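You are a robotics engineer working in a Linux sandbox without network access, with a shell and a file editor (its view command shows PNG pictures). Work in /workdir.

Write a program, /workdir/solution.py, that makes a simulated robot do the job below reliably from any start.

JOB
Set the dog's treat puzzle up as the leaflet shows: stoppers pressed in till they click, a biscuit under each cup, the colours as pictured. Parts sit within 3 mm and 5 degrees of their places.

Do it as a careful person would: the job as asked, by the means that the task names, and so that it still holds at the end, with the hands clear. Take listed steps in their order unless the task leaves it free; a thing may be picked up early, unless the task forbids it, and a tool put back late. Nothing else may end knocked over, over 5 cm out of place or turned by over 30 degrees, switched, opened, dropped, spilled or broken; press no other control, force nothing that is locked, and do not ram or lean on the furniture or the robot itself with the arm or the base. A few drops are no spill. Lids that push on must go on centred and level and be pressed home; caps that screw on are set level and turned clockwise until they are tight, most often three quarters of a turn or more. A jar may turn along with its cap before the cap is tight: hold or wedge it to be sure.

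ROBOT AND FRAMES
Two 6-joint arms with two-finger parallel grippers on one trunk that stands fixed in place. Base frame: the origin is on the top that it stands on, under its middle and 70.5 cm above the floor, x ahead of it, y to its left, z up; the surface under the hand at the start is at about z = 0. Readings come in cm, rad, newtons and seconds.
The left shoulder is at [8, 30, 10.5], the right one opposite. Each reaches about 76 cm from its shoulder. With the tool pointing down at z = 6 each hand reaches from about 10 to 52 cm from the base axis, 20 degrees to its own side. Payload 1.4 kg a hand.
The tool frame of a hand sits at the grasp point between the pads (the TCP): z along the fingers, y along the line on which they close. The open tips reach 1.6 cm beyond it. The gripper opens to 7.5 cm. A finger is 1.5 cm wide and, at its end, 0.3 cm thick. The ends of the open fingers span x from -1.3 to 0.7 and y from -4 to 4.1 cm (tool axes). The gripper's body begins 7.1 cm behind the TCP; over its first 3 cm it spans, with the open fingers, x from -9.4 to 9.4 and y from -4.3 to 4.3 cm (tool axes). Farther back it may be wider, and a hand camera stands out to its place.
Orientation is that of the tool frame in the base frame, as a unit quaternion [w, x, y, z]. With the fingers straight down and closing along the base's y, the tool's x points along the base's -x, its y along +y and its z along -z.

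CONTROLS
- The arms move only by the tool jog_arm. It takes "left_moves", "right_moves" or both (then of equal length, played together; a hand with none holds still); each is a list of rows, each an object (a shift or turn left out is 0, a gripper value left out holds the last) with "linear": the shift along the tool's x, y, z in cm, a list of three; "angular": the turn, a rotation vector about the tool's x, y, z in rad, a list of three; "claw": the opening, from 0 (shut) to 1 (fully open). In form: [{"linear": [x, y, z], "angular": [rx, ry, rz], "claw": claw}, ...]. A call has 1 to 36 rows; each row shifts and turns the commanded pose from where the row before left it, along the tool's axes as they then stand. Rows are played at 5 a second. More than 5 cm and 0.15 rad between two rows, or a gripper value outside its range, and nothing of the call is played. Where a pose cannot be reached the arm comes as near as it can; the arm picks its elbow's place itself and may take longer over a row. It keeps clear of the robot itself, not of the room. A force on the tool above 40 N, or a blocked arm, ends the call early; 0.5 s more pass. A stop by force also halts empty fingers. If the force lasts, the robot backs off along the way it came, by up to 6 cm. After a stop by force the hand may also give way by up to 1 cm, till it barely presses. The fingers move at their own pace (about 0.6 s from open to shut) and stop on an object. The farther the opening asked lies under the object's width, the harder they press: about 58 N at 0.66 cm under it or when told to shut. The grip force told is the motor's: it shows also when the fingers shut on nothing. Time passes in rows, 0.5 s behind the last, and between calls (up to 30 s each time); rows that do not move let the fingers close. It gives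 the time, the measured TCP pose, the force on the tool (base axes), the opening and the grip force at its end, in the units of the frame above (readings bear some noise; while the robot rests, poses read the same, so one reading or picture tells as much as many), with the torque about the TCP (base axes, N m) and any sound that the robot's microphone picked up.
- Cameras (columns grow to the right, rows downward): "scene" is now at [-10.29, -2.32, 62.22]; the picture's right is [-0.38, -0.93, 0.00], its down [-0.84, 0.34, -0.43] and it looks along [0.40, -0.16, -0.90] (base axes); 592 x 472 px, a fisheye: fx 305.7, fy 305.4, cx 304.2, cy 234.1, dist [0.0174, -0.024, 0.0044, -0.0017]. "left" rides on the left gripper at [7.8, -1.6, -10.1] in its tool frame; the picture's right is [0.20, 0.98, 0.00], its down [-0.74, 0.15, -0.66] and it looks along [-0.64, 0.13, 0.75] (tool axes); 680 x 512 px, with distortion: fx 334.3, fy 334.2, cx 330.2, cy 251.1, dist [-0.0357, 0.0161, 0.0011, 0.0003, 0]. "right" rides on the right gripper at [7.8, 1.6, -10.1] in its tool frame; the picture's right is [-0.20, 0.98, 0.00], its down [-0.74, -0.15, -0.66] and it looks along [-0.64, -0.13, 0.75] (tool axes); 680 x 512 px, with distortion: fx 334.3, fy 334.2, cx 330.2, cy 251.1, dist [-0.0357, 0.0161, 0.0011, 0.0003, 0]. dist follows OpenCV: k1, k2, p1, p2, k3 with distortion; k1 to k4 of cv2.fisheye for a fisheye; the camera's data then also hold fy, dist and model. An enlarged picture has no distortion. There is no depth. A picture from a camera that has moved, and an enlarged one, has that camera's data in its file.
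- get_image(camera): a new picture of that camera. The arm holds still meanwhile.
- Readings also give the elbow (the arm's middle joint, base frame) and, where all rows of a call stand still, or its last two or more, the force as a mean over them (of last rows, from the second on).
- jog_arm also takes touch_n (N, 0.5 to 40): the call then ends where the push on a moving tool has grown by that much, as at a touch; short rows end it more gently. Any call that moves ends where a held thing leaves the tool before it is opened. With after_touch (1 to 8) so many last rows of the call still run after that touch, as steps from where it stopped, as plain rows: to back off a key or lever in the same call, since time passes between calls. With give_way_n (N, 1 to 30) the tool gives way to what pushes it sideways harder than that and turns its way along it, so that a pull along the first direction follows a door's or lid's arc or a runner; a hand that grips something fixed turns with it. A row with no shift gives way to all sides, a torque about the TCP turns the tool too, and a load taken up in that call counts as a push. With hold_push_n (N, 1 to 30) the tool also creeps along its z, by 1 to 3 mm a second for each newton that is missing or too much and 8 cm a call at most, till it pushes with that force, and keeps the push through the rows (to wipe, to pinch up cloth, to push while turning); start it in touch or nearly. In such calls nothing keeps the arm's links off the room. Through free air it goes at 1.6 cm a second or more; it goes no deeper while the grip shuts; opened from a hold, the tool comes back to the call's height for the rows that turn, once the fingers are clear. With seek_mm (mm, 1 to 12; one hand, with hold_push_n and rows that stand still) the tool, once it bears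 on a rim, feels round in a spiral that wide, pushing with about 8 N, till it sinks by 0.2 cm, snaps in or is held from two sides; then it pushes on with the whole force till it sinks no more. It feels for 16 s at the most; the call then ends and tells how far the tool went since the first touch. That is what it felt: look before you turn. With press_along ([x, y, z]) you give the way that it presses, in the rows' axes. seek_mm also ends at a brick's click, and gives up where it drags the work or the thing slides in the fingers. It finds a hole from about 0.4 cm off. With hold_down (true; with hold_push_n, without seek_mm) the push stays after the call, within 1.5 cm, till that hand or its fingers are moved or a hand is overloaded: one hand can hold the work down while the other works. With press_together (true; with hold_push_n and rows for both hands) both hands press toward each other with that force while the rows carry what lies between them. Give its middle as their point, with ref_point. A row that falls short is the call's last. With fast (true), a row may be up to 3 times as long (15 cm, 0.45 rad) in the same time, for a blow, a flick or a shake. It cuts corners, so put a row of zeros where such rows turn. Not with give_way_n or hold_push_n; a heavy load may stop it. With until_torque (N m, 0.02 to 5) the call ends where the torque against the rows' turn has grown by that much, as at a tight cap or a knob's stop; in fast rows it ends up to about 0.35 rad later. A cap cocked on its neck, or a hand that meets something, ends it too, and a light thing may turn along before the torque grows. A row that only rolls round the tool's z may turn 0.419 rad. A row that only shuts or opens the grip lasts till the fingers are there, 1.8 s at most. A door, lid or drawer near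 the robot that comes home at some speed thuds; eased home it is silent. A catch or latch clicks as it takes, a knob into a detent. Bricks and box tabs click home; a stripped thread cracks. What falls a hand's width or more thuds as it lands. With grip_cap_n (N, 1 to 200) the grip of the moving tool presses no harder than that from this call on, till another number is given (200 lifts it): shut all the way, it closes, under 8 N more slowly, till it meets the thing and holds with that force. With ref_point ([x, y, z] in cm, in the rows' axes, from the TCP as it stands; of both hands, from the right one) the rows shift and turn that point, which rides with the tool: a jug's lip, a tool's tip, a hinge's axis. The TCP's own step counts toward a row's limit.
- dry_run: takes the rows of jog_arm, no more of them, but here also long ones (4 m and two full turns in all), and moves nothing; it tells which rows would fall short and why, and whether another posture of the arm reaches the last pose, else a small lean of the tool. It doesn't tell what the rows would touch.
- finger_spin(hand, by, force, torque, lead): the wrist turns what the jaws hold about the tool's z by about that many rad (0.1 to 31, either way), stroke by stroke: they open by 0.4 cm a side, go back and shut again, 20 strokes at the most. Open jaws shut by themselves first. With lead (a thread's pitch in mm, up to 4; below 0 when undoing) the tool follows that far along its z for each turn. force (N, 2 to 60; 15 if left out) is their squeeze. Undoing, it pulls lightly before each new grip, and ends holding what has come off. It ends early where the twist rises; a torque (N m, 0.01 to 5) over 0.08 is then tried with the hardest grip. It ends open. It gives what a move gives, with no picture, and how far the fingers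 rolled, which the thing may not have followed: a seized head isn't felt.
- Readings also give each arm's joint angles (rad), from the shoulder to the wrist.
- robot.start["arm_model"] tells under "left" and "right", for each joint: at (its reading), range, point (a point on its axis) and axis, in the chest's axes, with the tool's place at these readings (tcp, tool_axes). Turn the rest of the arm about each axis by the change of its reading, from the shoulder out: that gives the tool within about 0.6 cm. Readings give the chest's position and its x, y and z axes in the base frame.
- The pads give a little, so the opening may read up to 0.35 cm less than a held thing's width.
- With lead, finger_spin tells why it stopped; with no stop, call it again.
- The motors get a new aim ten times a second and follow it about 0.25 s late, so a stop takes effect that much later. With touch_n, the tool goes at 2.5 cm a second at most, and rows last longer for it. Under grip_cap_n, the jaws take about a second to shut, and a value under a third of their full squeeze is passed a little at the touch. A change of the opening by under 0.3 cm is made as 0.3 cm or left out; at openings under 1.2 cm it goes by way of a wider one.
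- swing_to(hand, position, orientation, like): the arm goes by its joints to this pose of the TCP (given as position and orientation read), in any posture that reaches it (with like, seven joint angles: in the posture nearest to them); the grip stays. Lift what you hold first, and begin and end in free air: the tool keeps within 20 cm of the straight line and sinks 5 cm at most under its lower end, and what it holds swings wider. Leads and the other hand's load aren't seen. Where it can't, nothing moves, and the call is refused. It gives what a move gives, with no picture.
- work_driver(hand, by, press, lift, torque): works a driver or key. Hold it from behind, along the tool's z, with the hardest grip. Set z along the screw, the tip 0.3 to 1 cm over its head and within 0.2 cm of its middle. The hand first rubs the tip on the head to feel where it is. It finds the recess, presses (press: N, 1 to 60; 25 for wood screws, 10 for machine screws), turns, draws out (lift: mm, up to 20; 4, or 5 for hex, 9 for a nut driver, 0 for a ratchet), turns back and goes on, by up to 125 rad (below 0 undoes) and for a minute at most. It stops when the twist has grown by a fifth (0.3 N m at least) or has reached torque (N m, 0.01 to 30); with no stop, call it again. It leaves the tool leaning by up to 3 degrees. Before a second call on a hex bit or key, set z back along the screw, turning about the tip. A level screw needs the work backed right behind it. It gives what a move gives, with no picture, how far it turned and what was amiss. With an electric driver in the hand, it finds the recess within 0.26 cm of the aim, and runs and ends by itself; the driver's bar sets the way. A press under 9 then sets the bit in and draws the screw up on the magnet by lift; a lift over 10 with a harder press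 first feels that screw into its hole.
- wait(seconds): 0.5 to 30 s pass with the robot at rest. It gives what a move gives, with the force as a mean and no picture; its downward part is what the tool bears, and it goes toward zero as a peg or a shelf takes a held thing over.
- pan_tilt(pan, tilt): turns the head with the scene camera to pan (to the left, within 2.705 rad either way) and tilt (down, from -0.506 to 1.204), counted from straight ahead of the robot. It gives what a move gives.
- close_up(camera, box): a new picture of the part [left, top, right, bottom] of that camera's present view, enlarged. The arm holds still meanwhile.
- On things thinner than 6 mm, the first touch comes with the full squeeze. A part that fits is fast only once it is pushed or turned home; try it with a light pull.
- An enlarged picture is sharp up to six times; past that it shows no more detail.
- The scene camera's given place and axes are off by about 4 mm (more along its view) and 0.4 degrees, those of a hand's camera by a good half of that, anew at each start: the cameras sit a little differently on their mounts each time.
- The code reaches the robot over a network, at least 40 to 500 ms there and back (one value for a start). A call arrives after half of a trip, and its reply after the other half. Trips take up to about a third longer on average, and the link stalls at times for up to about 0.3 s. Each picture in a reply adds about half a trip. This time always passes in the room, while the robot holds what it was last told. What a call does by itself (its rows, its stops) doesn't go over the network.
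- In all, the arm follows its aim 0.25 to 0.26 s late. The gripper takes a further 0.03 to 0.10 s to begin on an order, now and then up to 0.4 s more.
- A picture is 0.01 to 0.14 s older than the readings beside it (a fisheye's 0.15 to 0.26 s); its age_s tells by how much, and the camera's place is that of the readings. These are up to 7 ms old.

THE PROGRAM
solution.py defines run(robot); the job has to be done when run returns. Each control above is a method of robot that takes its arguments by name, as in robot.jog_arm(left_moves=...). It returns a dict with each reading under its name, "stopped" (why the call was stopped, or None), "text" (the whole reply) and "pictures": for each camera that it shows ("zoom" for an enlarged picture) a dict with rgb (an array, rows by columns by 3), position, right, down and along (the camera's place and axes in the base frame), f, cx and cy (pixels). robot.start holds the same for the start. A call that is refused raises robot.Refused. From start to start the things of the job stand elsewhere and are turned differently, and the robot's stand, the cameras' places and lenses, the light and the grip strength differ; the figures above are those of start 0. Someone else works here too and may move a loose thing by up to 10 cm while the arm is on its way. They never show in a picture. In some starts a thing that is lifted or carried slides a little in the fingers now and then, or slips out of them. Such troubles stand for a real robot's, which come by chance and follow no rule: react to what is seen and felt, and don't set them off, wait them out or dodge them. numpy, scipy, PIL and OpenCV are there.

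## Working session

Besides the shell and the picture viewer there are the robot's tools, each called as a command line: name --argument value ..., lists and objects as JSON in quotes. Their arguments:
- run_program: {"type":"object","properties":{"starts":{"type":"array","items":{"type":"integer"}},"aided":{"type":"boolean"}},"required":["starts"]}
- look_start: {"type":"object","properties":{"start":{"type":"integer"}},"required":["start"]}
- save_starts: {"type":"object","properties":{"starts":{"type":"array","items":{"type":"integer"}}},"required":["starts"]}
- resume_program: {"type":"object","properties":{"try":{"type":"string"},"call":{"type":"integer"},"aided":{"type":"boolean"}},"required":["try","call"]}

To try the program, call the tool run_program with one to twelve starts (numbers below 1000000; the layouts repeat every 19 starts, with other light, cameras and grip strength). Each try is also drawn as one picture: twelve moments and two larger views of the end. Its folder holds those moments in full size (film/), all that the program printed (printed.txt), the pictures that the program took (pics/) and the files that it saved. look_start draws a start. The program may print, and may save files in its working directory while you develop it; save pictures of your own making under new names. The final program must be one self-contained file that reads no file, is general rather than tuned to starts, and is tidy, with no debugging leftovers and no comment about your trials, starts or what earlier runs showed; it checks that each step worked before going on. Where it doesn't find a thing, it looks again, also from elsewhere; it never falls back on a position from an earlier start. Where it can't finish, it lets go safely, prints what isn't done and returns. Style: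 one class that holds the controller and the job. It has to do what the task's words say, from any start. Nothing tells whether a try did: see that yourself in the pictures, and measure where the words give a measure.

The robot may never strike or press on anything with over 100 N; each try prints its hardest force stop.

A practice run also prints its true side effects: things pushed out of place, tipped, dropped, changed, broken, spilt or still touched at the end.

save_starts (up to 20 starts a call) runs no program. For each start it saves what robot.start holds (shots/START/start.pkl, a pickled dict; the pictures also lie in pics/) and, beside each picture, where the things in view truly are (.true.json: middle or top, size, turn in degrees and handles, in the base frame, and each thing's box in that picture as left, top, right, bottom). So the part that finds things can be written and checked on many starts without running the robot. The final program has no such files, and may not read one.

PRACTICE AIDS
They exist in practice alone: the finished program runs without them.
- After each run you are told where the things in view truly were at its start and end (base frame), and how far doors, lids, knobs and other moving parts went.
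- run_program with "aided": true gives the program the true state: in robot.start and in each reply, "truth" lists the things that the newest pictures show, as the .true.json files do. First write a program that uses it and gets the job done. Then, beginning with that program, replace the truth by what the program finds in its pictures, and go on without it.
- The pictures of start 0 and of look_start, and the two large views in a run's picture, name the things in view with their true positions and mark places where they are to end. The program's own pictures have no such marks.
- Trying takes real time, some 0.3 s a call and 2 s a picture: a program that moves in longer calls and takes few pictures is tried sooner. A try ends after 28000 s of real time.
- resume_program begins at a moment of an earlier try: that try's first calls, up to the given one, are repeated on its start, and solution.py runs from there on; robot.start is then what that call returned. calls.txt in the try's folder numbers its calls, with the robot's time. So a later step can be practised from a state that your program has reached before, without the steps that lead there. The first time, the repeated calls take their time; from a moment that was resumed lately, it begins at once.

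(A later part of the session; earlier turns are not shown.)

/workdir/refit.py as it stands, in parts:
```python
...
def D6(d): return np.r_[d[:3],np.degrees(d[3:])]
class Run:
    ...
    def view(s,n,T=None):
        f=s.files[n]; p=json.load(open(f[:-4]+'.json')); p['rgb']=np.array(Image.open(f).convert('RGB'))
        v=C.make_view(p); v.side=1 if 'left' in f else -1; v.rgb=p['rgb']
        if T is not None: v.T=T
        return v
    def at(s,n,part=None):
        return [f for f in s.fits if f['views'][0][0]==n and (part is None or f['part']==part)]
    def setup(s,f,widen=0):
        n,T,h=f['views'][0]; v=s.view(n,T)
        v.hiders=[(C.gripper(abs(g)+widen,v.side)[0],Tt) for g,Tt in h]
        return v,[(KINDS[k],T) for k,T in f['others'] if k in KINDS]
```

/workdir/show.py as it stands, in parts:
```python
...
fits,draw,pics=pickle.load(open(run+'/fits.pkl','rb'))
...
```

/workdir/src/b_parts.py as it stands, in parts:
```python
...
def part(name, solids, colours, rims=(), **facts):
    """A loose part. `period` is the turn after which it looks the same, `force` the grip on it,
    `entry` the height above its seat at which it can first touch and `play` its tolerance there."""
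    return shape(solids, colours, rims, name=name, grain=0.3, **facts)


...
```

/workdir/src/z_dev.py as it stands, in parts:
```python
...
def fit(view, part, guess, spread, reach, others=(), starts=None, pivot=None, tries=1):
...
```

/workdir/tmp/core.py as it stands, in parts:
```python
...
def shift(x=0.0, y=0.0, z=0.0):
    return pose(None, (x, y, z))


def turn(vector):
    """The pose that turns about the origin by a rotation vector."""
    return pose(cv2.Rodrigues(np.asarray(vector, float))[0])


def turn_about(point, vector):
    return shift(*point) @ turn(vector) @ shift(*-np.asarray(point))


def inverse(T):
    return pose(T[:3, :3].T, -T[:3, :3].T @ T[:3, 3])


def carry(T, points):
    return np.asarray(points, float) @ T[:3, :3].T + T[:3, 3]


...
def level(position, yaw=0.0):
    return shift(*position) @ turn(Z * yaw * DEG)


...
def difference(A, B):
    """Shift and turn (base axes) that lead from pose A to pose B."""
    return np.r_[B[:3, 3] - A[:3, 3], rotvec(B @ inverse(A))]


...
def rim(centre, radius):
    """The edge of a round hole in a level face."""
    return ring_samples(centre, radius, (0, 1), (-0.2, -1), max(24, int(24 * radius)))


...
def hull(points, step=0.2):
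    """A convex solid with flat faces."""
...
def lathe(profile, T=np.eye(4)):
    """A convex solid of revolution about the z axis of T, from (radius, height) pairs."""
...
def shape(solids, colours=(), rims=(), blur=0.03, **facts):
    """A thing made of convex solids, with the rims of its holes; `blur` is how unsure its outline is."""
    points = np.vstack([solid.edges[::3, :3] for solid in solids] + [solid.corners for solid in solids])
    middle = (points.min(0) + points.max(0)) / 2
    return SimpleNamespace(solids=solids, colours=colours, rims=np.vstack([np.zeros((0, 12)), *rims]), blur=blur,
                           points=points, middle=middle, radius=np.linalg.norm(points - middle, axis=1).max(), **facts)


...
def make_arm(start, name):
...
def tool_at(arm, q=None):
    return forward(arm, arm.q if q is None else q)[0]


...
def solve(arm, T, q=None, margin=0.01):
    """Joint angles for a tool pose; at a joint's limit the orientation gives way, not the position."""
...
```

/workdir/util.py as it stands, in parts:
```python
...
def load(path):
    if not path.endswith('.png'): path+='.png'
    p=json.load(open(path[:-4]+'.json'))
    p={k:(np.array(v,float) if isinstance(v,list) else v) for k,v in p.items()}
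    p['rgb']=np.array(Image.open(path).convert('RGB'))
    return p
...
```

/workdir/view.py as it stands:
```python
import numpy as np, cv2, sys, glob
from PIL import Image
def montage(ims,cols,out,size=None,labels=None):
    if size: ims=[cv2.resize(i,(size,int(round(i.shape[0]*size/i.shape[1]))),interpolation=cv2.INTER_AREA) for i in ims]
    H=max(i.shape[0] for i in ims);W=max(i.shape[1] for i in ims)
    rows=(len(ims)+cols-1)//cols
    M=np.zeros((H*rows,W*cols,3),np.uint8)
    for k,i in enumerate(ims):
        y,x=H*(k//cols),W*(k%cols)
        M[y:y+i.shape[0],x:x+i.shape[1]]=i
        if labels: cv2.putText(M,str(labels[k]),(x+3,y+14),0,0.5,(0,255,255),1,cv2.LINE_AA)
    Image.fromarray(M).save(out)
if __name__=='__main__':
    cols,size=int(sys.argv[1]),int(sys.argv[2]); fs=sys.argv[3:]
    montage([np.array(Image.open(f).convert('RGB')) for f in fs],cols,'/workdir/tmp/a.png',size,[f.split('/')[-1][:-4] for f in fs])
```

```bash
cd /workdir; tail -42 runs/013_start0/log.txt | head -26 | cut -c1-330; echo; sed -n '/PLAN/,$p' runs/013_start2/log.txt | grep -v '^ ' | cut -c1-330; cat runs/013_start1/log.txt | grep fit | cut -c1-200
```

```text
[92]   fit upright share 0.45 sight 1.00 col 0.79 at [ 35.78 -50.23   0.62] yaw 0.0 tilt 1.2 d [ 0.03  0.13  0.13  0.   -0.05  0.25]
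[93] jog right 2 {'touch_n': 10} t 243.7 P [35.88, -49.63, 10.56] F [0.1, 0.6, 0.9] gap 3.61 0.1
[94] jog right 1 {'touch_n': 10} t 244.6 P [35.88, -49.53, 10.46] F [-0.1, -0.1, 0.7] gap 3.61 0.1
[95] jog right 1 {'touch_n': 10} t 245.5 P [35.88, -49.45, 10.46] F [0.6, -0.2, 0.0] gap 3.61 0.0
[96] jog right 3 {'grip_cap_n': 55} t 247.0 P [35.88, -49.45, 10.46] F [0.1, -0.4, 0.6] gap 1.52 58.0
[97] jog right 3 {} t 248.3 P [35.78, -49.36, 13.16] F [-0.4, 0.4, -1.2] gap 1.52 58.0
[98]   fit upright share 0.53 sight 0.68 col 0.90 at [ 35.43 -50.     3.15] yaw -0.1 tilt 1.2 d [-0.26 -0.02 -0.25  0.2   1.34 -0.3 ]
[99] jog right 22 {} t 254.3 P [35.82, -16.25, 14.6] F [-0.3, 0.5, -0.2] gap 1.52 58.3
[100]   fit upright share 0.41 sight 0.63 col 0.99 at [ 36.17 -17.24   4.77] yaw 7.3 tilt 0.7 d [-0.17 -0.    0.3  -0.16 -0.57 -0.42]
[100]   fit board share 0.46 sight 0.37 col 0.81 at [29.93 -9.52  0.03] yaw 8.1 tilt 0.4 d [-0.31 -0.06 -0.14  0.01 -0.24  0.42]
[100] MEASURE upright off [ 0.12 -0.21  3.82 -0.3  -0.01 -0.77] grip [ 0.38  0.   -0.22  0.29  0.8   0.64]
[101] jog right 2 {} t 256.5 P [35.73, -16.12, 12.97] F [1.4, 0.1, 0.0] gap 1.52 57.6
[102] jog right 1 {} t 257.4 P [35.72, -16.06, 12.75] F [0.9, -0.2, 0.9] gap 1.52 57.4
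[103]   fit upright share 0.48 sight 0.63 col 0.96 at [ 36.12 -17.01   2.92] yaw 8.1 tilt 0.5 d [-0.   -0.   -0.01 -0.01  0.07  0.02]
[103]   fit board share 0.51 sight 0.38 col 0.70 at [29.93 -9.48  0.03] yaw 8.2 tilt 0.4 d [0.   0.04 0.   0.05 0.02 0.11]
[103] MEASURE upright off [ 0.06 -0.03  1.98 -0.17 -0.19 -0.09] grip [ 0.38 -0.   -0.21  0.29  0.87  0.63]
[104] jog right 6 {'touch_n': 6} t 260.3 P [35.66, -16.08, 10.85] F [1.5, 0.3, 0.7] gap 1.52 57.9
[105]   fit upright share 0.46 sight 0.48 col 0.97 at [ 36.09 -16.99   1.05] yaw 8.6 tilt 0.4 d [ 0.02 -0.01  0.01 -0.05 -0.18  0.13]
[105]   fit board share 0.49 sight 0.35 col 0.50 at [29.98 -9.51  0.05] yaw 8.1 tilt 0.4 d [ 0.05 -0.03  0.02 -0.03  0.04 -0.06]
[105] Traceback (most recent call last):
  File "solution.py", line 1215, in run
    Dev(Proxy(robot)).build()
    ~~~~~~~~~~~~~~~~~~~~~~~^^
  File "solution.py", line 1126, in build
    self.fit_in(kind, seat)
    ~~~~~~~~~~~^^^^^^^^^^^^

[32] PLAN upright [ 37.06 -41.27   0.27] right yaw -91 lean 43 0.5s
[33] jog right 33 {} t 140.5 P [37.43, -31.67, 20.28] F [-1.0, -1.0, 0.3] gap 5.99 0.2
[34]   fit upright share 0.15 sight 0.88 col 0.72 at [ 37.82 -41.52   0.03] yaw -1.1 tilt 0.7 d [ 0.76 -0.26 -0.24 -0.25  0.77 -0.49]
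[34]   fit upright share 0.30 sight 0.90 col 0.99 at [ 35.69 -40.66   0.35] yaw -1.4 tilt 0.1 d [ 0.49  1.3  -0.05  0.08  0.01 -1.39]
[34]   fit upright share 0.49 sight 0.85 col 0.99 at [ 35.19 -40.38   0.29] yaw -56.3 tilt 2.2 d [-0.4  -0.76 -0.11  0.18  2.17  3.75]
[34]   fit upright share 0.44 sight 0.50 col 0.89 at [ 34.37 -44.68   0.67] yaw 23.6 tilt 1.8 d [-0.44 -0.38  0.27  0.54  1.77  3.59]
[34]   fit upright share 0.36 sight 0.22 col 0.56 at [ 34.62 -53.58   0.42] yaw 9.1 tilt 0.0 d [-0.2  -0.31  0.02  0.03 -0.02 -0.88]
[34]   fit upright share 0.29 sight 0.21 col 0.96 at [ 35.34 -47.84   0.36] yaw 50.9 tilt 0.1 d [ 0.13 -0.42 -0.04  0.08 -0.07  0.93]
[34] PLAN upright [ 35.19 -40.38   0.29] right yaw -55 lean 42 0.5s
[35] jog right 16 {} t 147.1 P [31.06, -31.9, 20.2] F [0.3, 0.2, 0.0] gap 3.59 0.0
[36]   fit upright share 0.34 sight 0.76 col 1.00 at [ 35.13 -39.89   0.03] yaw -57.3 tilt 2.7 d [-0.06  0.49 -0.26 -0.38  0.49 -1.05]
[36]   fit upright share 0.65 sight 0.47 col 0.99 at [ 36.23 -44.01   0.29] yaw 3.5 tilt 2.1 d [ 0.17 -0.99 -0.11 -1.17  1.79  3.52]
[36]   fit upright share 0.65 sight 0.44 col 0.95 at [ 36.63 -44.69   0.16] yaw 12.6 tilt 2.2 d [-0.6   0.28 -0.24 -1.38  1.68 -7.36]
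[36]   fit upright share 0.45 sight 0.86 col 1.00 at [ 35.13 -42.27   0.16] yaw -0.8 tilt 2.2 d [ 0.24 -1.2  -0.24 -0.95  1.99  9.22]
[36]   fit upright share 0.59 sight 0.09 col 0.97 at [ 37.31 -51.55   0.28] yaw -77.6 tilt 0.0 d [-0.31  0.05 -0.12 -0.05 -0.   -7.57]
[36]   fit upright share 0.27 sight 0.57 col 0.77 at [ 33.09 -53.39   0.41] yaw -89.3 tilt 0.8 d [ 0.15 -1.01  0.01 -0.17  0.79  0.72]
[36] PLAN upright [ 35.13 -42.27   0.16] right yaw -90 lean 16 0.5s
[37] jog right 13 {} t 153.1 P [36.66, -38.06, 20.4] F [-0.2, 0.7, 0.7] gap 5.99 0.1
[38]   fit upright share 0.56 sight 0.84 col 0.98 at [ 35.07 -43.16  -0.15] yaw -1.0 tilt 1.7 d [-0.06 -0.89 -0.3   0.   -0.63 -0.18]
[39] jog right 1 {} t 155.0 P [36.06, -39.05, 20.03] F [0.9, 0.2, 1.4] gap 5.99 0.1
[40] jog right 5 {'touch_n': 12} t 158.3 P [36.12, -40.68, 14.16] F [0.0, 0.2, -0.1] gap 5.99 0.0
[41]   fit upright share 0.44 sight 0.57 col 0.96 at [ 34.9  -43.22  -0.22] yaw 1.2 tilt 1.6 d [-0.16 -0.06 -0.07  0.08 -0.05  2.17]
[42] jog right 2 {'touch_n': 10} t 160.7 P [36.16, -41.41, 12.5] F [1.1, 0.0, 1.1] gap 5.99 0.1
[43] jog right 3 {'grip_cap_n': 55} t 162.3 P [36.03, -41.28, 12.41] F [0.2, -1.1, 0.0] gap 3.96 56.3
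[44] jog right 3 {} t 163.8 P [35.89, -41.19, 15.19] F [0.2, 0.3, -1.1] gap 3.96 55.7
[45]   fit upright share 0.56 sight 0.98 col 0.92 at [ 34.69 -43.16   2.68] yaw -0.1 tilt 1.6 d [-0.05 -0.05  0.15  0.35  0.18 -1.21]
[46] jog right 36 {} t 173.3 P [37.31, -16.53, 31.97] F [-1.4, -1.6, -3.7] gap 3.96 55.6
[47] jog right 21 {} t 178.4 P [32.56, -5.03, 17.18] F [0.7, 1.4, 0.2] gap 3.96 55.9
[48]   fit upright share 0.52 sight 1.00 col 0.93 at [33.64 -5.87  4.24] yaw 179.4 tilt 0.7 d [ 0.01  0.02 -0.03 -0.1  -0.01  0.04]
[48]   fit board share 0.69 sight 0.25 col 0.98 at [ 29.14 -13.6   -1.09] yaw -0.4 tilt 0.3 d [ 0.53  0.31 -1.09  0.32 -0.04 -0.05]
[48] MEASURE upright off [-0.55 -0.53  4.38 -1.05  0.12 -0.19] grip [-0.09 -0.06 -0.1   0.48  0.49  1.07]
[49] jog right 2 {} t 180.8 P [33.23, -4.64, 15.13] F [1.2, 1.3, 0.6] gap 3.96 55.2
[50] jog right 1 {} t 181.9 P [33.21, -4.73, 14.58] F [0.2, 1.5, 0.0] gap 3.96 55.7
[51] jog right 1 {} t 182.9 P [33.14, -4.71, 14.65] F [-0.3, -0.5, -0.9] gap 3.96 56.0
[52]   fit upright share 0.49 sight 1.00 col 0.81 at [34.21 -5.41  1.74] yaw 179.8 tilt 0.3 d [ 0.    0.01 -0.01 -0.05  0.02  0.13]
[52]   fit board share 0.66 sight 0.25 col 0.99 at [ 29.08 -13.67  -1.14] yaw -0.5 tilt 0.7 d [-0.06 -0.08 -0.05  0.36 -0.13 -0.12]
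[52] MEASURE upright off [ 0.06  0.02  1.86 -0.54 -0.08  0.37] grip [-0.1  -0.07 -0.09  0.43  0.53  0.95]
[53] jog right 6 {'touch_n': 6} t 186.2 P [33.21, -4.76, 12.8] F [0.0, 0.7, 1.0] gap 3.96 55.9
[54]   fit upright share 0.50 sight 0.85 col 0.74 at [34.16 -5.36 -0.15] yaw 179.4 tilt 1.0 d [ 0.02  0.09  0.01  0.46 -0.09 -0.09]
[54]   fit board share 0.62 sight 0.26 col 0.00 at [ 29.03 -13.76  -1.18] yaw -0.6 tilt 0.9 d [-0.05 -0.09 -0.05  0.22 -0.01 -0.09]
[54] Traceback (most recent call last):
RuntimeError: the board is not where it was

[6]   fit board share 0.68 sight 1.00 col 0.88 at [28.86 -7.56  1.26] yaw -3.7 tilt 0.4 d [-0.64  0.39  1.26  0.01 -0.38 -0.7 ]
[6]   fit board share 0.37 sight 1.00 col 0.89 at [29.47  0.72  1.16] yaw -3.7 tilt 0.5 d [-0.68  0.22  1.16 -0.09 -0.51 -0.74]
[6]   fit board share 0.34 sight 1.00 col 0.86 at [ 28.38 -15.86   1.17] yaw -3.7 tilt 0.5 d [-1.12  0.54  1.17  0.02 -0.48 -0.7 ]
[6]   fit board share 0.13 sight 1.00 col 0.88 at [30.74 -6.99  0.7 ] yaw -12.5 tilt 0.4 d [-0.71  0.31  0.7   0.39  0.01 -0.48]
[6]   fit board share 0.13 sight 1.00 col 0.86 at [21.48 -7.09  1.24] yaw -3.7 tilt 0.3 d [-0.87  0.21  1.24  0.23 -0.15  2.33]
[8]   fit leaflet share 0.63 sight 1.00 col 0.92 at [46.15 19.56  0.8 ] yaw 1.1 tilt 0.9 d [-0.25  0.08  0.8   0.6   0.64  1.06]
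[8]   fit leaflet share 0.63 sight 1.00 col 0.92 at [46.15 19.56  0.8 ] yaw 1.1 tilt 0.9 d [-0.25 -2.    0.8   0.6   0.64  1.06]
[8]   fit leaflet share 0.63 sight 1.00 col 0.92 at [46.15 19.56  0.8 ] yaw 1.1 tilt 0.9 d [-2.33 -2.    0.8   0.6   0.64  1.06]
[8]   fit leaflet share 0.41 sight 1.00 col 0.91 at [46.4  17.8   0.66] yaw 0.2 tilt 0.1 d [0.   1.44 0.66 0.12 0.07 0.18]
[8]   fit leaflet share 0.56 sight 1.00 col 0.92 at [46.36 18.56  0.69] yaw 0.4 tilt 0.3 d [-2.12  0.12  0.69  0.24 -0.24  0.38]
```

```bash
cd /workdir && sed -n '1,/PLAN/p' runs/013_start2/log.txt | awk '!/ fit / || /share 0.[4-9]/' | cut -c1-200
```

```text
[1] jog left 8 {} t 2.4 P [40.3, 29.72, 21.52] F [-0.5, -1.1, -1.2] gap 7.51 0.1
[2] jog right 6 {} t 4.4 P [24.03, -51.44, 21.58] F [-0.3, 1.0, -2.0] gap 7.51 0.0
[3] jog left 25 {} t 10.3 P [13.88, 51.62, 21.99] F [0.3, -0.2, 0.0] gap 7.51 0.1
[4] jog right 20 {} t 15.2 P [13.28, -51.02, 22.42] F [-0.2, -0.1, -0.5] gap 7.51 0.0
[6]   fit board share 0.68 sight 1.00 col 0.99 at [ 28.61 -13.91   0.08] yaw -0.4 tilt 0.0 d [-0.24 -0.11  0.08 -0.01 -0.05 -0.36]
[6]   fit board share 0.40 sight 0.86 col 0.99 at [ 28.61 -22.23   0.01] yaw -0.3 tilt 0.1 d [-0.24  0.02  0.01 -0.02 -0.14 -0.34]
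[6]   fit board share 0.68 sight 1.00 col 0.99 at [ 28.61 -13.91   0.08] yaw -0.4 tilt 0.0 d [ 1.71  0.54  0.08 -0.01 -0.05 -3.36]
[8]   fit leaflet share 0.79 sight 1.00 col 0.89 at [44.38 16.58  0.57] yaw 1.5 tilt 0.5 d [ 0.06  0.22  0.57  0.13  0.43 -1.53]
[8]   fit leaflet share 0.79 sight 1.00 col 0.89 at [44.38 16.58  0.57] yaw 1.5 tilt 0.5 d [-2.02  0.22  0.57  0.13  0.43 -1.53]
[8]   fit leaflet share 0.64 sight 1.00 col 0.89 at [45.79 17.44 -0.26] yaw 1.3 tilt 0.9 d [ 0.43 -2.04 -0.26  0.    0.88  1.28]
[8]   fit leaflet share 0.79 sight 1.00 col 0.89 at [44.38 16.58  0.57] yaw 1.5 tilt 0.5 d [-0.98  2.3   0.57  0.13  0.43 -1.53]
[8]   fit leaflet share 0.48 sight 1.00 col 0.89 at [44.29 21.46  0.55] yaw 1.4 tilt 0.1 d [-0.03 -0.1   0.55  0.05  0.    1.37]
[10]   fit stopper share 0.75 sight 1.00 col 0.96 at [30.93  7.72  0.33] yaw -0.0 tilt 0.1 d [ 0.26  0.01 -0.07 -0.01  0.05 -0.  ]
[10]   fit stopper share 0.75 sight 1.00 col 0.96 at [23.56  9.81  0.33] yaw -0.0 tilt 0.0 d [-0.09  0.15 -0.07 -0.    0.03 -0.  ]
[10]   fit biscuit share 0.60 sight 1.00 col 0.92 at [24.85 17.53  0.27] yaw 0.0 tilt 0.1 d [ 0.03  0.07 -0.13 -0.02 -0.07  0.  ]
[10]   fit biscuit share 0.56 sight 1.00 col 0.91 at [24.47 23.73  0.3 ] yaw 0.0 tilt 0.1 d [ 0.04  0.03 -0.1  -0.06 -0.01  0.  ]
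[10]   fit biscuit share 0.57 sight 1.00 col 0.94 at [24.11 29.97  0.28] yaw -0.0 tilt 0.1 d [ 0.07  0.03 -0.12 -0.05  0.03  0.  ]
[10]   fit red cup share 0.63 sight 1.00 col 0.84 at [35.96 21.55  0.56] yaw 0.0 tilt 0.2 d [-0.17 -0.2   0.16  0.18  0.11  0.  ]
[10]   fit yellow cup share 0.64 sight 1.00 col 0.92 at [36.41 13.23  0.64] yaw -0.0 tilt 0.3 d [-0.5   0.06  0.24 -0.01 -0.25 -0.  ]
[10]   fit blue cup share 0.58 sight 1.00 col 0.88 at [35.42 29.82  0.6 ] yaw 0.0 tilt 0.3 d [-0.32 -0.12  0.2   0.24  0.23  0.  ]
[12]   fit upright share 0.62 sight 1.00 col 0.96 at [ 37.09 -41.28   0.26] yaw -0.6 tilt 0.2 d [-0.21  0.15 -0.14 -0.14 -0.17 -0.64]
[12]   fit upright share 0.43 sight 1.00 col 0.93 at [ 35.45 -40.15   0.55] yaw -69.9 tilt 0.2 d [0.1  0.11 0.15 0.07 0.17 0.1 ]
[12]   fit bottle share 0.43 sight 0.42 col 0.00 at [ 42.49 -45.3    0.39] yaw 70.3 tilt 0.1 d [-0.27  0.03 -0.01 -0.08 -0.02 10.32]
[15] jog left 36 {} t 57.4 P [30.03, -7.57, 21.19] F [-1.6, 1.9, -2.6] gap 7.51 0.0
[16] jog left 10 {} t 60.3 P [26.81, -10.29, 13.97] F [1.8, -2.7, 1.6] gap 7.51 0.0
[17]   fit fingers share 0.45 sight 0.62 col 0.00 at [ 26.63 -10.33  14.14] yaw 117.3 tilt 163.4 d [-0.19 -0.06  0.24  0.08  0.08 -0.03]
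[17]   fit board share 0.61 sight 0.77 col 0.97 at [ 27.91 -13.5   -0.  ] yaw -1.1 tilt 3.4 d [-0.7   0.41 -0.    0.21  3.41 -0.76]
[17] calibrated left [ 1.56 -1.74  3.39 -3.31  3.52  1.32] [ 0.19 -0.18  0.18]
[18] jog left 36 {} t 71.6 P [21.26, 50.87, 23.24] F [0.3, 0.9, 1.8] gap 7.51 0.1
[19] jog left 11 {} t 74.7 P [14.17, 51.4, 22.34] F [0.1, -0.2, 1.0] gap 7.51 0.1
[20] jog right 36 {} t 82.8 P [25.59, -16.32, 17.82] F [0.3, 0.5, 1.3] gap 7.51 0.0
[21] jog right 2 {} t 84.1 P [25.52, -16.27, 14.73] F [0.4, 1.0, 1.1] gap 7.51 0.2
[22]   fit fingers share 0.46 sight 0.62 col 0.00 at [ 25.21 -16.55  15.12] yaw -144.9 tilt 162.3 d [-0.35 -0.24  0.4   0.11  0.2  -0.03]
[22]   fit board share 0.71 sight 0.78 col 0.96 at [ 29.49 -12.07   1.22] yaw 0.6 tilt 6.0 d [ 0.88  1.84  1.22  2.82 -5.34  1.12]
[22] calibrated right [-3.1   4.71 -2.51  3.81 -1.11 -1.76] [ 0.07 -0.16  0.56]
[23] jog right 36 {} t 95.2 P [14.85, -51.27, 22.71] F [0.3, -0.2, 0.7] gap 7.51 0.2
[24] jog right 1 {} t 96.3 P [14.85, -51.28, 22.71] F [-0.4, -0.3, 1.0] gap 7.51 0.0
[26]   fit stopper share 0.75 sight 1.00 col 0.96 at [30.91  7.72  0.34] yaw 0.0 tilt 0.1 d [ 0.24  0.01 -0.06  0.04  0.04  0.  ]
[26]   fit stopper share 0.74 sight 1.00 col 0.96 at [23.55  9.81  0.31] yaw -0.0 tilt 0.0 d [-0.1   0.15 -0.09 -0.02  0.04  0.  ]
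[26]   fit biscuit share 0.62 sight 1.00 col 0.92 at [24.84 17.54  0.27] yaw 0.0 tilt 0.1 d [ 0.02  0.08 -0.13 -0.03 -0.06  0.  ]
[26]   fit biscuit share 0.55 sight 1.00 col 0.91 at [24.48 23.76  0.27] yaw 0.0 tilt 0.0 d [ 0.05  0.06 -0.13 -0.02  0.01  0.  ]
[26]   fit biscuit share 0.58 sight 1.00 col 0.93 at [24.1  29.97  0.3 ] yaw -0.0 tilt 0.1 d [ 0.06  0.03 -0.1  -0.04  0.05  0.  ]
[26]   fit red cup share 0.63 sight 1.00 col 0.85 at [35.93 21.54  0.58] yaw 0.0 tilt 0.2 d [-0.2  -0.21  0.18  0.12  0.11  0.  ]
[26]   fit yellow cup share 0.65 sight 1.00 col 0.92 at [36.37 13.23  0.68] yaw -0.0 tilt 0.2 d [-0.54  0.06  0.28 -0.02 -0.2  -0.  ]
[26]   fit blue cup share 0.58 sight 1.00 col 0.88 at [35.41 29.83  0.61] yaw 0.0 tilt 0.4 d [-0.33 -0.11  0.21  0.32  0.26  0.  ]
[28]   fit upright share 0.62 sight 1.00 col 0.96 at [ 37.06 -41.27   0.27] yaw -0.6 tilt 0.2 d [-0.24  0.16 -0.13 -0.1  -0.13 -0.63]
[28]   fit upright share 0.42 sight 1.00 col 0.93 at [ 35.46 -40.17   0.49] yaw -70.0 tilt 0.2 d [0.11 0.09 0.09 0.05 0.15 0.  ]
[28]   fit bottle share 0.42 sight 0.43 col 0.00 at [ 42.49 -45.3    0.4 ] yaw 69.9 tilt 0.0 d [-0.27  0.03  0.   -0.04  0.01  9.93]
[31] jog right 16 {} t 127.3 P [25.12, -40.13, 20.62] F [-0.8, -0.9, 0.2] gap 7.51 0.1
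[32]   fit upright share 0.57 sight 0.65 col 0.98 at [ 35.83 -43.68   0.56] yaw 0.2 tilt 1.8 d [ 0.09 -0.3   0.16 -1.83  0.08  0.21]
[32]   fit upright share 0.48 sight 1.00 col 0.94 at [ 35.24 -51.02   0.98] yaw -0.9 tilt 1.7 d [-0.89  0.55  0.58 -1.55  0.66 -0.93]
[32]   fit bottle share 0.74 sight 1.00 col 0.94 at [ 25.17 -44.5    0.99] yaw -1.0 tilt 2.0 d [-0.04  0.05  0.59 -2.02  0.07 -0.95]
[32]   fit bottle share 0.65 sight 1.00 col 0.97 at [ 25.01 -56.95   1.27] yaw -0.9 tilt 2.0 d [-0.2   0.47  0.87 -1.93  0.32 -0.93]
[32] PLAN upright [ 37.06 -41.27   0.27] right yaw -91 lean 43 0.5s
```

```bash
cd /workdir && MIN=0.42 python3 show.py 013_start2 3 520 $(python3 -c "
import pickle;f,d,p=pickle.load(open('runs/013_start2/fits.pkl','rb'));print(*p[:12])")
```

```text
(no output)
```

View /workdir/tmp/a.png

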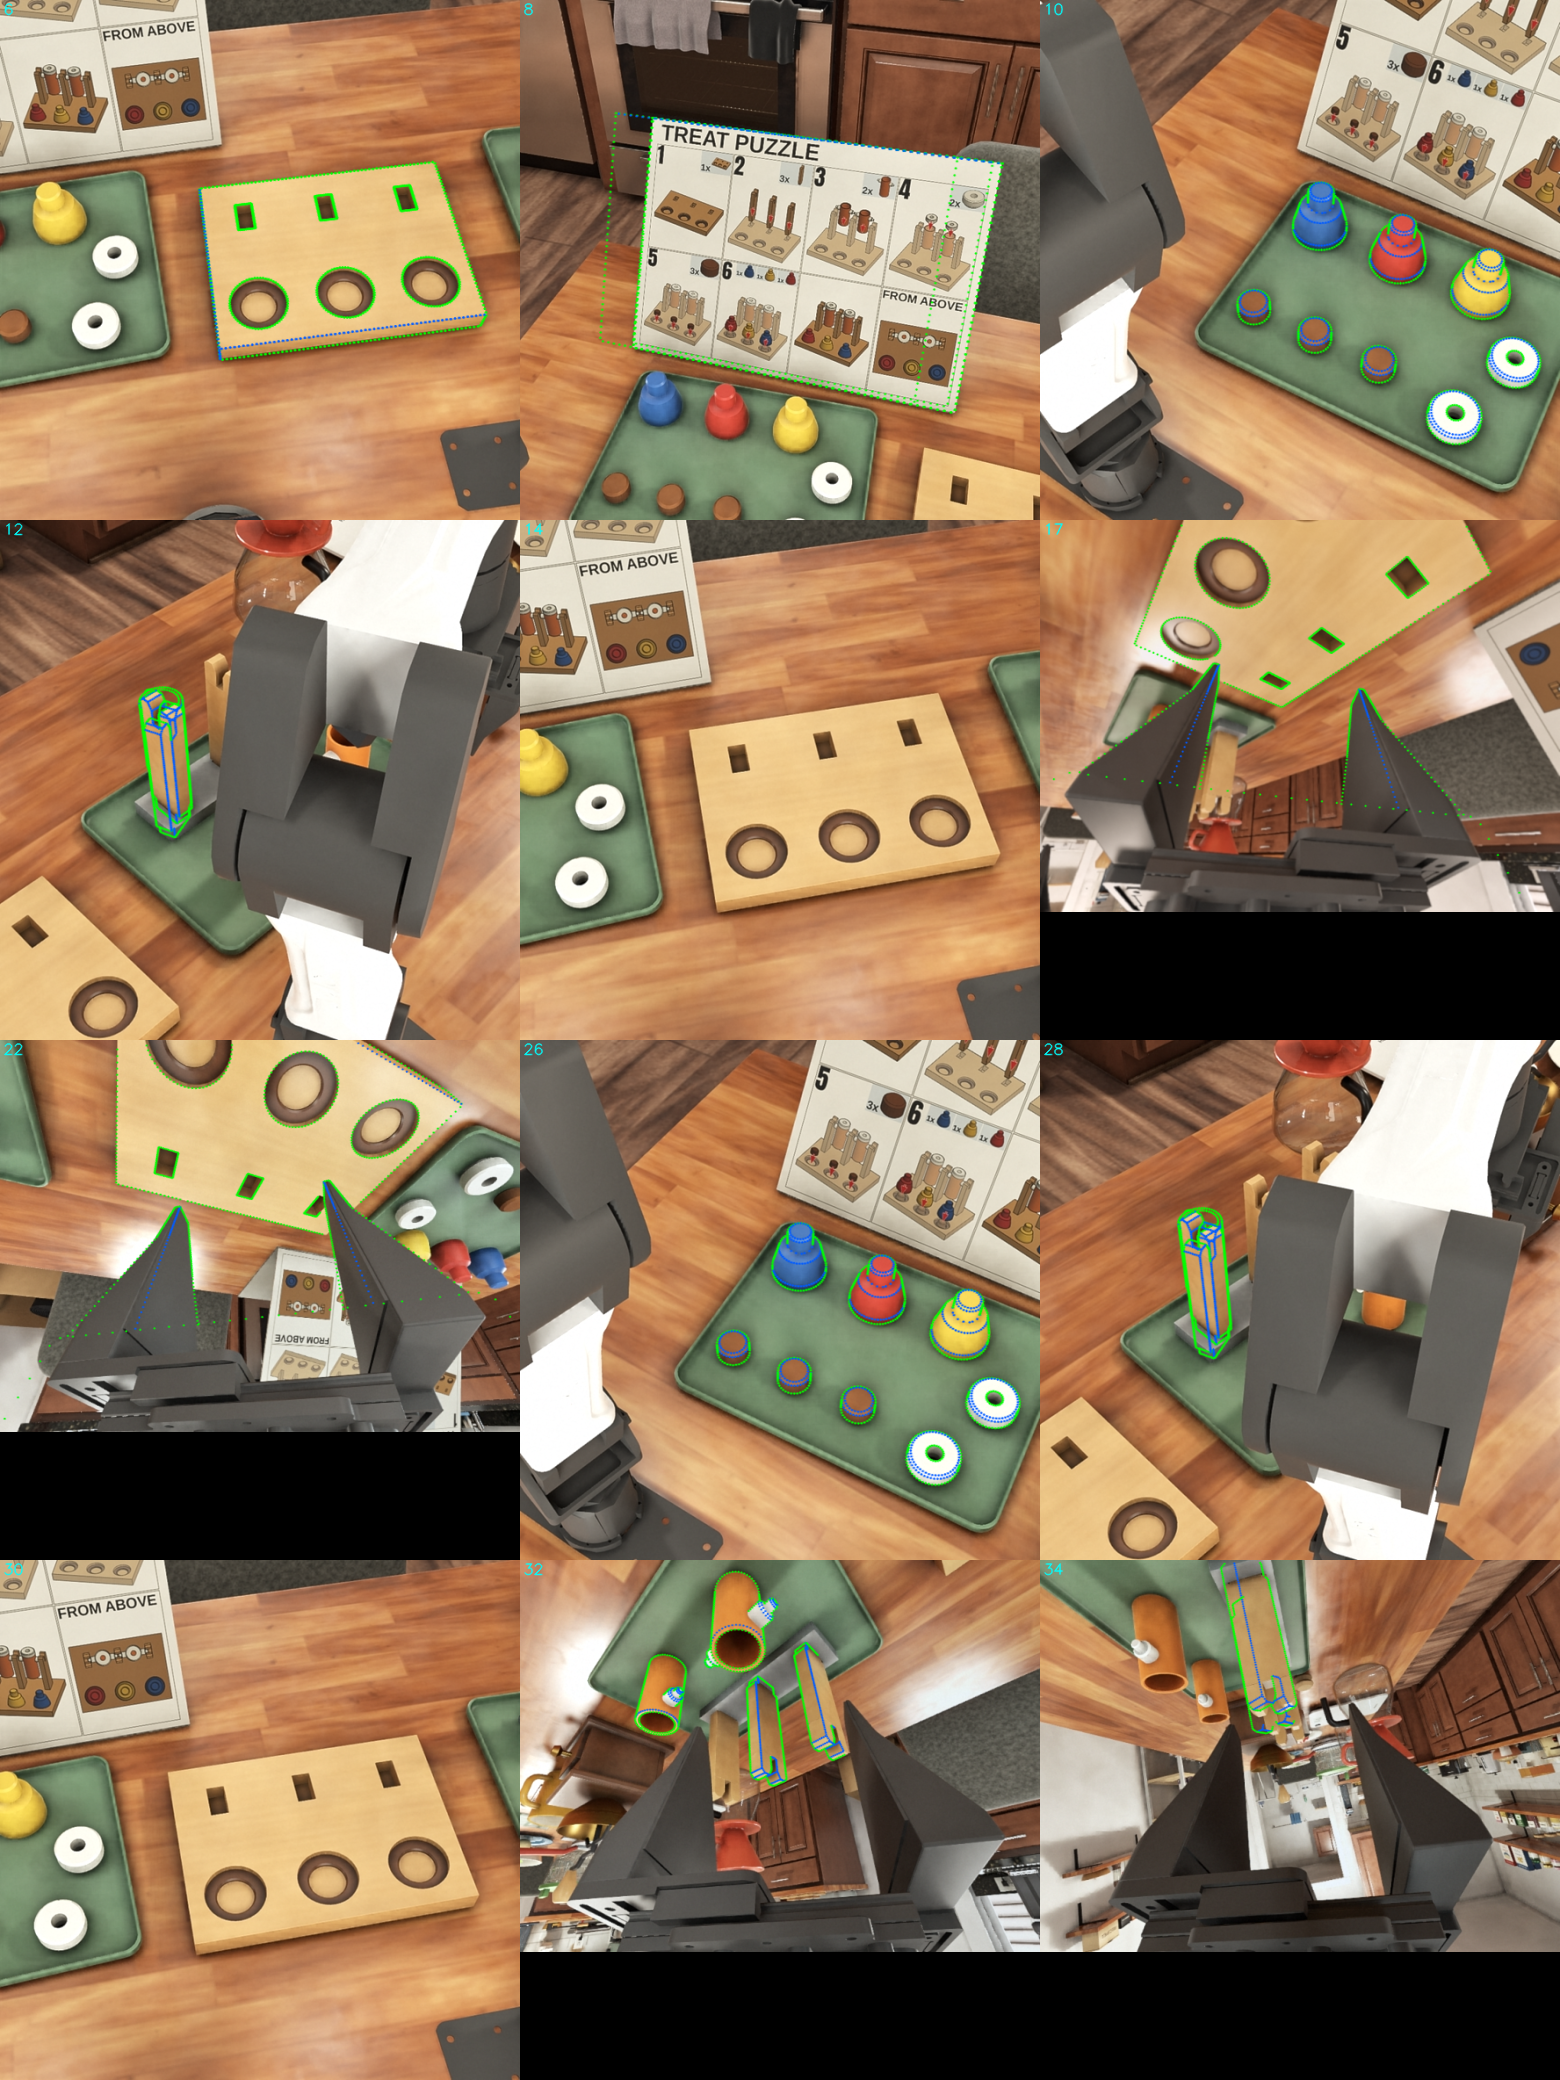

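```bash
cd /workdir && ls shots/2 shots/2/pics; python3 -c "
import json;d=json.load(open('shots/2/pics/000_scene.true.json'));print(json.dumps(d)[:1200])"; python3 -c "
import pickle;s=pickle.load(open('shots/2/start.pkl','rb'));print(s['arm_model']['right']);print(s['right_joint angles'])"; ls runs tmp; head -c 1500 runs/013_start2/calls.txt
```

```text
shots/2:
pics
start.pkl

shots/2/pics:
000_left.json
000_left.png
000_left.true.json
000_right.json
000_right.png
000_right.true.json
000_scene.json
000_scene.png
000_scene.true.json
{"time_s": 0.0, "things": [{"name": "puzzle board", "centre": [28.3, -14.4, 1.2], "size": [25.0, 18.4, 2.4], "yaw": -90.0, "tilt": 0, "foot_top_z": [0.0, 2.4], "box": [229, 150, 354, 245]}, {"name": "puzzle upright", "centre": [36.1, -41.1, 7.6], "size": [1.6, 4.0, 14.2], "yaw": -91.0, "tilt": 0, "foot_top_z": [0.5, 14.7], "box": [365, 100, 391, 147]}, {"name": "puzzle upright", "centre": [36.0, -48.6, 7.6], "size": [1.6, 4.0, 14.2], "yaw": -91.0, "tilt": 0, "foot_top_z": [0.5, 14.7], "box": [388, 103, 410, 141]}, {"name": "puzzle upright", "centre": [35.9, -56.1, 7.6], "size": [1.6, 4.0, 14.2], "yaw": -91.0, "tilt": 0, "foot_top_z": [0.5, 14.7]}, {"name": "treat bottle", "centre": [26.1, -42.3, 4.7], "size": [8.0, 4.2, 8.5], "yaw": -91.0, "tilt": 0, "foot_top_z": [0.4, 8.9], "box": [385, 142, 415, 177]}, {"name": "treat bottle", "centre": [25.9, -54.7, 4.7], "size": [8.0, 4.2, 8.5], "yaw": -91.0, "tilt": 0, "foot_top_z": [0.4, 8.9]}, {"name": "dog biscuit", "centre": [24.0, 29.2, 1.3], "size": [2.9, 2.9, 1.8], "yaw": -87.0, "tilt": 0, "foot_top_z": [0.4, 2.2], "box": [119, 262, 132, 275]}, {"name": "hiding cup", "centre": [36.0, 20.9, 3.3], "size": [5.2, 5.2, 5.7], "yaw": -87.0, "
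{'at': [-0.75573, 0.07924, 0.0, 1.71793, 1.34635, 1.5776, -0.76149], 'range': [[-2.58309, 3.01942], [-1.53589, 2.05949], [0.0, 0.0], [0.03491, 3.05433], [-1.53589, 1.53589], [0.03491, 3.10669], [-2.05949, 2.05949]], 'point': [[6.0, -30.0, -4.09], [7.46, -31.37, 0.0], [7.46, -31.37, 0.0], [8.98, -32.8, 26.32], [27.33, -50.1, 26.67], [30.2, -52.8, 19.26], [27.3, -50.11, 15.74]], 'axis': [[0.0, 0.0, 1.0], [0.6859, 0.7277, 0.0], [0.0, 0.0, 0.0], [0.6859, 0.7277, 0.0], [0.6859, 0.7277, 0.0], [-0.7277, 0.6859, 0.0018], [-0.006, -0.0038, -1.0]], 'slides': [False, False, False, False, False, False, False], 'tcp': [22.82, -50.18, 2.67], 'tool_axes': [[-1.0, -0.0056, 0.006], [-0.0057, 1.0, -0.0038], [-0.006, -0.0038, -1.0]]}
[-0.756, 0.079, 0.0, 1.717, 1.346, 1.578, -0.761]
runs:
002_start1
003_start0
004_start0
005_start0
006_start0
007_start0
008_start0
009_start0
010_start0
011_start0
012_start0
013_start0
013_start1
013_start2

tmp:
a.png
b.png
cal.pkl
core.py
f1.py
f2.py
f3.py
f4.py
layouts.txt
m0.png
m1.png
r1.py
t1.py
t2.py
t3.py
t4.py
t5.py
1 2.4 s jog_arm
2 4.4 s jog_arm
3 10.3 s jog_arm
4 15.2 s jog_arm
5 16.7 s pan_tilt
6 17.0 s close_up
7 22.2 s pan_tilt
8 22.6 s close_up
9 25.4 s pan_tilt
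10 25.8 s close_up
11 34.7 s pan_tilt
12 35.0 s close_up
13 42.6 s pan_tilt
14 42.9 s close_up
15 57.4 s jog_arm
16 60.3 s jog_arm
17 60.6 s get_image
18 71.6 s jog_arm
19 74.7 s jog_arm
20 82.8 s jog_arm
21 84.1 s jog_arm
22 84.4 s get_image
23 95.2 s jog_arm
24 96.3 s jog_arm
25 98.1 s pan_tilt
26 98.5 s close_up
27 107.8 s pan_tilt
28 108.1 s close_up
29 115.9 s pan_tilt
30 116.3 s close_up
31 127.3 s jog_arm
32 127.7 s get_image
33 140.5 s jog_arm
34 140.8 s get_image
35 147.1 s jog_arm
36 147.4 s get_image
37 153.1 s jog_arm
38 153.4 s get_image
39 155.0 s jog_arm
40 158.3 s jog_arm
41 158.6 s get_image
42 160.7 s jog_arm
43 162.3 s jog_arm
44 163.8 s jog_arm
45 164.1 s get_image
46 173.3 s jog_arm
47 178.4 s jog_arm
48 178.7 s get_image
49 180.8 s jog_arm
50 181.9 s jog_arm
51 182.9 s jog_arm
52 183.3 s get_image
53 186.2 s jog_arm
54 186.6 s get_image
```

```bash
cd /workdir && cat > tmp/r2.py <<'EOF'
import sys,time; sys.path.insert(0,'/workdir')
from refit import *
from scipy.optimize import least_squares
r=Run('013_start2')
S=pickle.load(open('shots/2/start.pkl','rb'))
arm=C.make_arm(S,'right')
def moved(part,T):
    out=[]
    for s in part.solids:
        if s.profile is None: out.append(C.hull(C.carry(T,s.corners)))
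        else: out.append(C.lathe(s.profile,T@s.frame))
    return out
ups=[C.level((36.1,-41.1,0.5),-1),C.level((36.0,-48.6,0.5),-1),C.level((35.9,-56.1,0.5),-1)]
bot=[C.level((26.1,-42.3,0.4),-1),C.level((25.9,-54.7,0.4),-1)]
tray=C.shape(sum([moved(C.UPRIGHT,T) for T in ups]+[moved(C.BOTTLE,T) for T in bot],[]),rims=[C.rim(C.carry(T,C.Z*8.5),1.74) for T in bot])
B=C.level((28.3,-14.4,0),0)
data=[]
for n in (22,32,34,36,38,41,48,52):
    v=r.view(n); read=v.T.copy()
    f=r.at(n)[-1]; v,_=r.setup(f)
    if n in (22,48,52):
        true=B@C.inverse(f['T'])@v.T; sh=f['share']
    else:
        piv=v.T@C.shift(z=8)
        g=C.turn_about((25,-44,0),C.X*-2*C.DEG)@C.shift(-0.9,-2.2,0.6)
        res=C.fit(v,tray,g,(2,2,2,3,3,3),1.2,pivot=piv,tries=8)
        true=C.inverse(res.T)@v.T; sh=res.share
    q=C.solve(arm,read@C.inverse(arm.read_mount),margin=-1)
    data.append((n,q,true))
    tr=read@C.inverse(arm.read_mount); tt=true@C.inverse(arm.read_mount)
    print(n,'%.2f'%sh,'q',np.degrees(q).round(0),'tool err',D6(C.difference(tr,tt)),'dq',np.degrees(C.solve(arm,tt,q,margin=-1)-q))
def res(x,use):
    m=arm.read_mount@C.shift(*x[6:9])@C.turn(x[9:12]*C.DEG)
    e=[D6(C.difference(C.tool_at(arm,q+x[:6]*C.DEG)@m,true)) for n,q,true in data if n in use]
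    return np.r_[np.concatenate(e)/np.tile([.15]*3+[.4]*3,len(e)),x[:6]/3,x[6:9]/.3,x[9:]/.25]
alln=[d[0] for d in data]
x=least_squares(res,np.zeros(12),args=(alln,)).x
print(x); print(res(x,alln)[:-12].reshape(-1,6)*([.15]*3+[.4]*3))
EOF
python3 tmp/r2.py
```

```text
22 0.71 q [ 35. -14. 111.  65.  91.   0.] tool err [ 0.35 -1.4  -1.16 -2.94  5.13 -0.71] dq [-3.58  4.24 -1.13  2.78 -1.1  -2.67]
32 0.55 q [-27. -22. 104.  73.  92.   2.] tool err [ 0.57  0.67 -1.43  4.84  4.91 -0.88] dq [ 0.73  5.41 -1.26  2.45 -1.38  2.26]
34 0.53 q [ 12.   4.  86.  87. 132. 100.] tool err [ 0.04 -1.31 -0.87  0.6   5.2  -1.17] dq [-3.24  3.57 -2.66  2.33 -1.55 -2.71]
36 0.52 q [ 14. -21. 110.  68. 130.  62.] tool err [ 0.37 -1.09 -1.45  0.35  5.44 -0.74] dq [-4.1   3.84 -0.68 -0.02 -2.58 -3.33]
38 0.57 q [-13.   6.  79.  85. 107.  75.] tool err [-0.05 -0.02 -1.1   3.31  5.12 -0.84] dq [-1.15  4.93 -3.58  4.39 -2.03 -0.06]
41 0.51 q [-18.   5.  95.  71. 107.  71.] tool err [-0.05  0.34 -1.17  3.76  4.95 -0.82] dq [-0.53  5.15 -3.54  4.42 -1.97  0.54]
48 0.69 q [ 43.  14.  78.  73.  80. -48.] tool err [ 0.12 -1.7  -1.16 -3.47  4.53 -0.73] dq [-2.4   2.91 -1.58  4.65 -0.81 -1.55]
52 0.66 q [ 43.  14.  84.  67.  79. -49.] tool err [ 0.14 -1.61 -1.21 -3.8   4.65 -0.62] dq [-2.19  3.52 -2.37  5.14 -0.61 -1.5 ]
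[-2.2   3.83 -3.19  4.32 -1.   -0.98  0.3  -0.53  0.07  0.83  0.15  0.06]
[[ 0.73 -0.76 -0.46 -0.52 -0.17  0.17]
 [ 1.17  0.42 -0.52  1.35  0.24 -0.18]
 [-0.1  -0.34  0.44 -0.12 -0.34 -0.06]
 [ 0.29 -0.54 -0.44  0.17 -0.45  0.11]
 [ 0.17  0.48  0.27  0.41  0.51  0.1 ]
 [ 0.31  0.77  0.14  0.45  0.57  0.15]
 [ 0.06 -0.37  0.42 -0.02  0.23  0.19]
 [ 0.11 -0.21  0.47 -0.37  0.35  0.3 ]]
```

```bash
cd /workdir && cat >> tmp/r2.py <<'EOF'
def res(x,use):
    m=arm.read_mount@C.shift(*x[6:9])@C.turn(x[9:12]*C.DEG)
    e=[D6(C.difference(C.shift(*x[12:15])@C.tool_at(arm,q+x[:6]*C.DEG)@m,true)) for n,q,true in data if n in use]
    return np.r_[np.concatenate(e)/np.tile([.15]*3+[.4]*3,len(e)),x[:6]/3,x[6:9]/.3,x[9:12]/.25,x[12:]/3]
for use in alln, alln[:6]:
    x=least_squares(res,np.zeros(15),args=(use,)).x
    print(x); print(res(x,alln)[:-15].reshape(-1,6)*([.15]*3+[.4]*3))
EOF
python3 tmp/r2.py | tail -18; cat tmp/t5.py | head -60
```

```text
[-0.25 -0.21  1.65  4.13 -1.17  0.84  0.11 -0.01  0.47  0.45 -0.22 -0.2   2.11 -0.48  0.06]
[[ 0.07  0.06 -0.06 -0.38 -0.5   0.12]
 [-0.01 -0.06  0.05  0.95  0.08 -0.26]
 [ 0.04 -0.14  0.08 -0.06 -0.13 -0.25]
 [ 0.01  0.01 -0.01 -0.09 -0.18 -0.18]
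 [-0.07  0.02  0.04  0.38  0.01  0.07]
 [ 0.02  0.13 -0.03  0.41  0.07  0.11]
 [-0.08 -0.09 -0.06  0.   -0.34  0.14]
 [ 0.03  0.07 -0.   -0.37 -0.25  0.25]]
[-0.36 -0.19  1.96  3.97 -1.32  0.87  0.06 -0.01  0.48  0.3  -0.12 -0.11  2.15 -0.44  0.2 ]
[[ 0.02  0.07 -0.08 -0.59 -0.64  0.22]
 [-0.04 -0.06  0.03  0.73  0.2  -0.19]
 [ 0.05 -0.14  0.1  -0.02 -0.22 -0.15]
 [ 0.01  0.01 -0.01 -0.11 -0.2  -0.16]
 [-0.08  0.01  0.02  0.35 -0.01  0.18]
 [ 0.05  0.12 -0.05  0.38  0.06  0.22]
 [-0.16 -0.09 -0.05 -0.17 -0.68  0.24]
 [-0.05  0.08  0.01 -0.53 -0.59  0.35]]
import sys,pickle,json,time; sys.path.insert(0,'/workdir')
from shapefit import *
v=make_view(load('runs/004_start0/pics/008_zoom')); v.T=shift(-.7,.6,.3)@v.T
px=np.array([(105,121),(551,175),(497,495),(85,417)],float)
def corners(p): 
    x0,x1,y,w,z1=p; return np.array([(x1,y+w/2,z1),(x1,y-w/2,z1),(x0,y-w/2,0.1),(x0,y+w/2,0.1)])
r=least_squares(lambda p:(project(v,corners(p))-px).ravel(),[44,53,18.8,42,26.5]); print(r.x,r.fun)
r=least_squares(lambda p:(project(v,corners([*p,42,26.5]))-px).ravel(),[44,53,18.8]); print(r.x,r.fun)
c=corners([*r.x,42,26.5]); L=np.linalg.norm(c[0]-c[3]); print(L)
u,w=np.meshgrid(np.arange(0,42,.04),np.arange(L,0,-.04))
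P=c[3]+u[...,None]/42*(c[2]-c[3])+w[...,None]/L*(c[0]-c[3])
im=sample(v.rgb,project(v,P)); Image.fromarray(grid(im,50)).save('tmp/a.png')
for n,uu in (('r',33.2),('y',36.3),('b',39.4),('brown',35)):
    col=im[int((L-4.6)/.04)-6:int((L-4.6)/.04)+6,int(uu/.04)-6:int(uu/.04)+6].reshape(-1,3); print(n,np.median(col,0))
```

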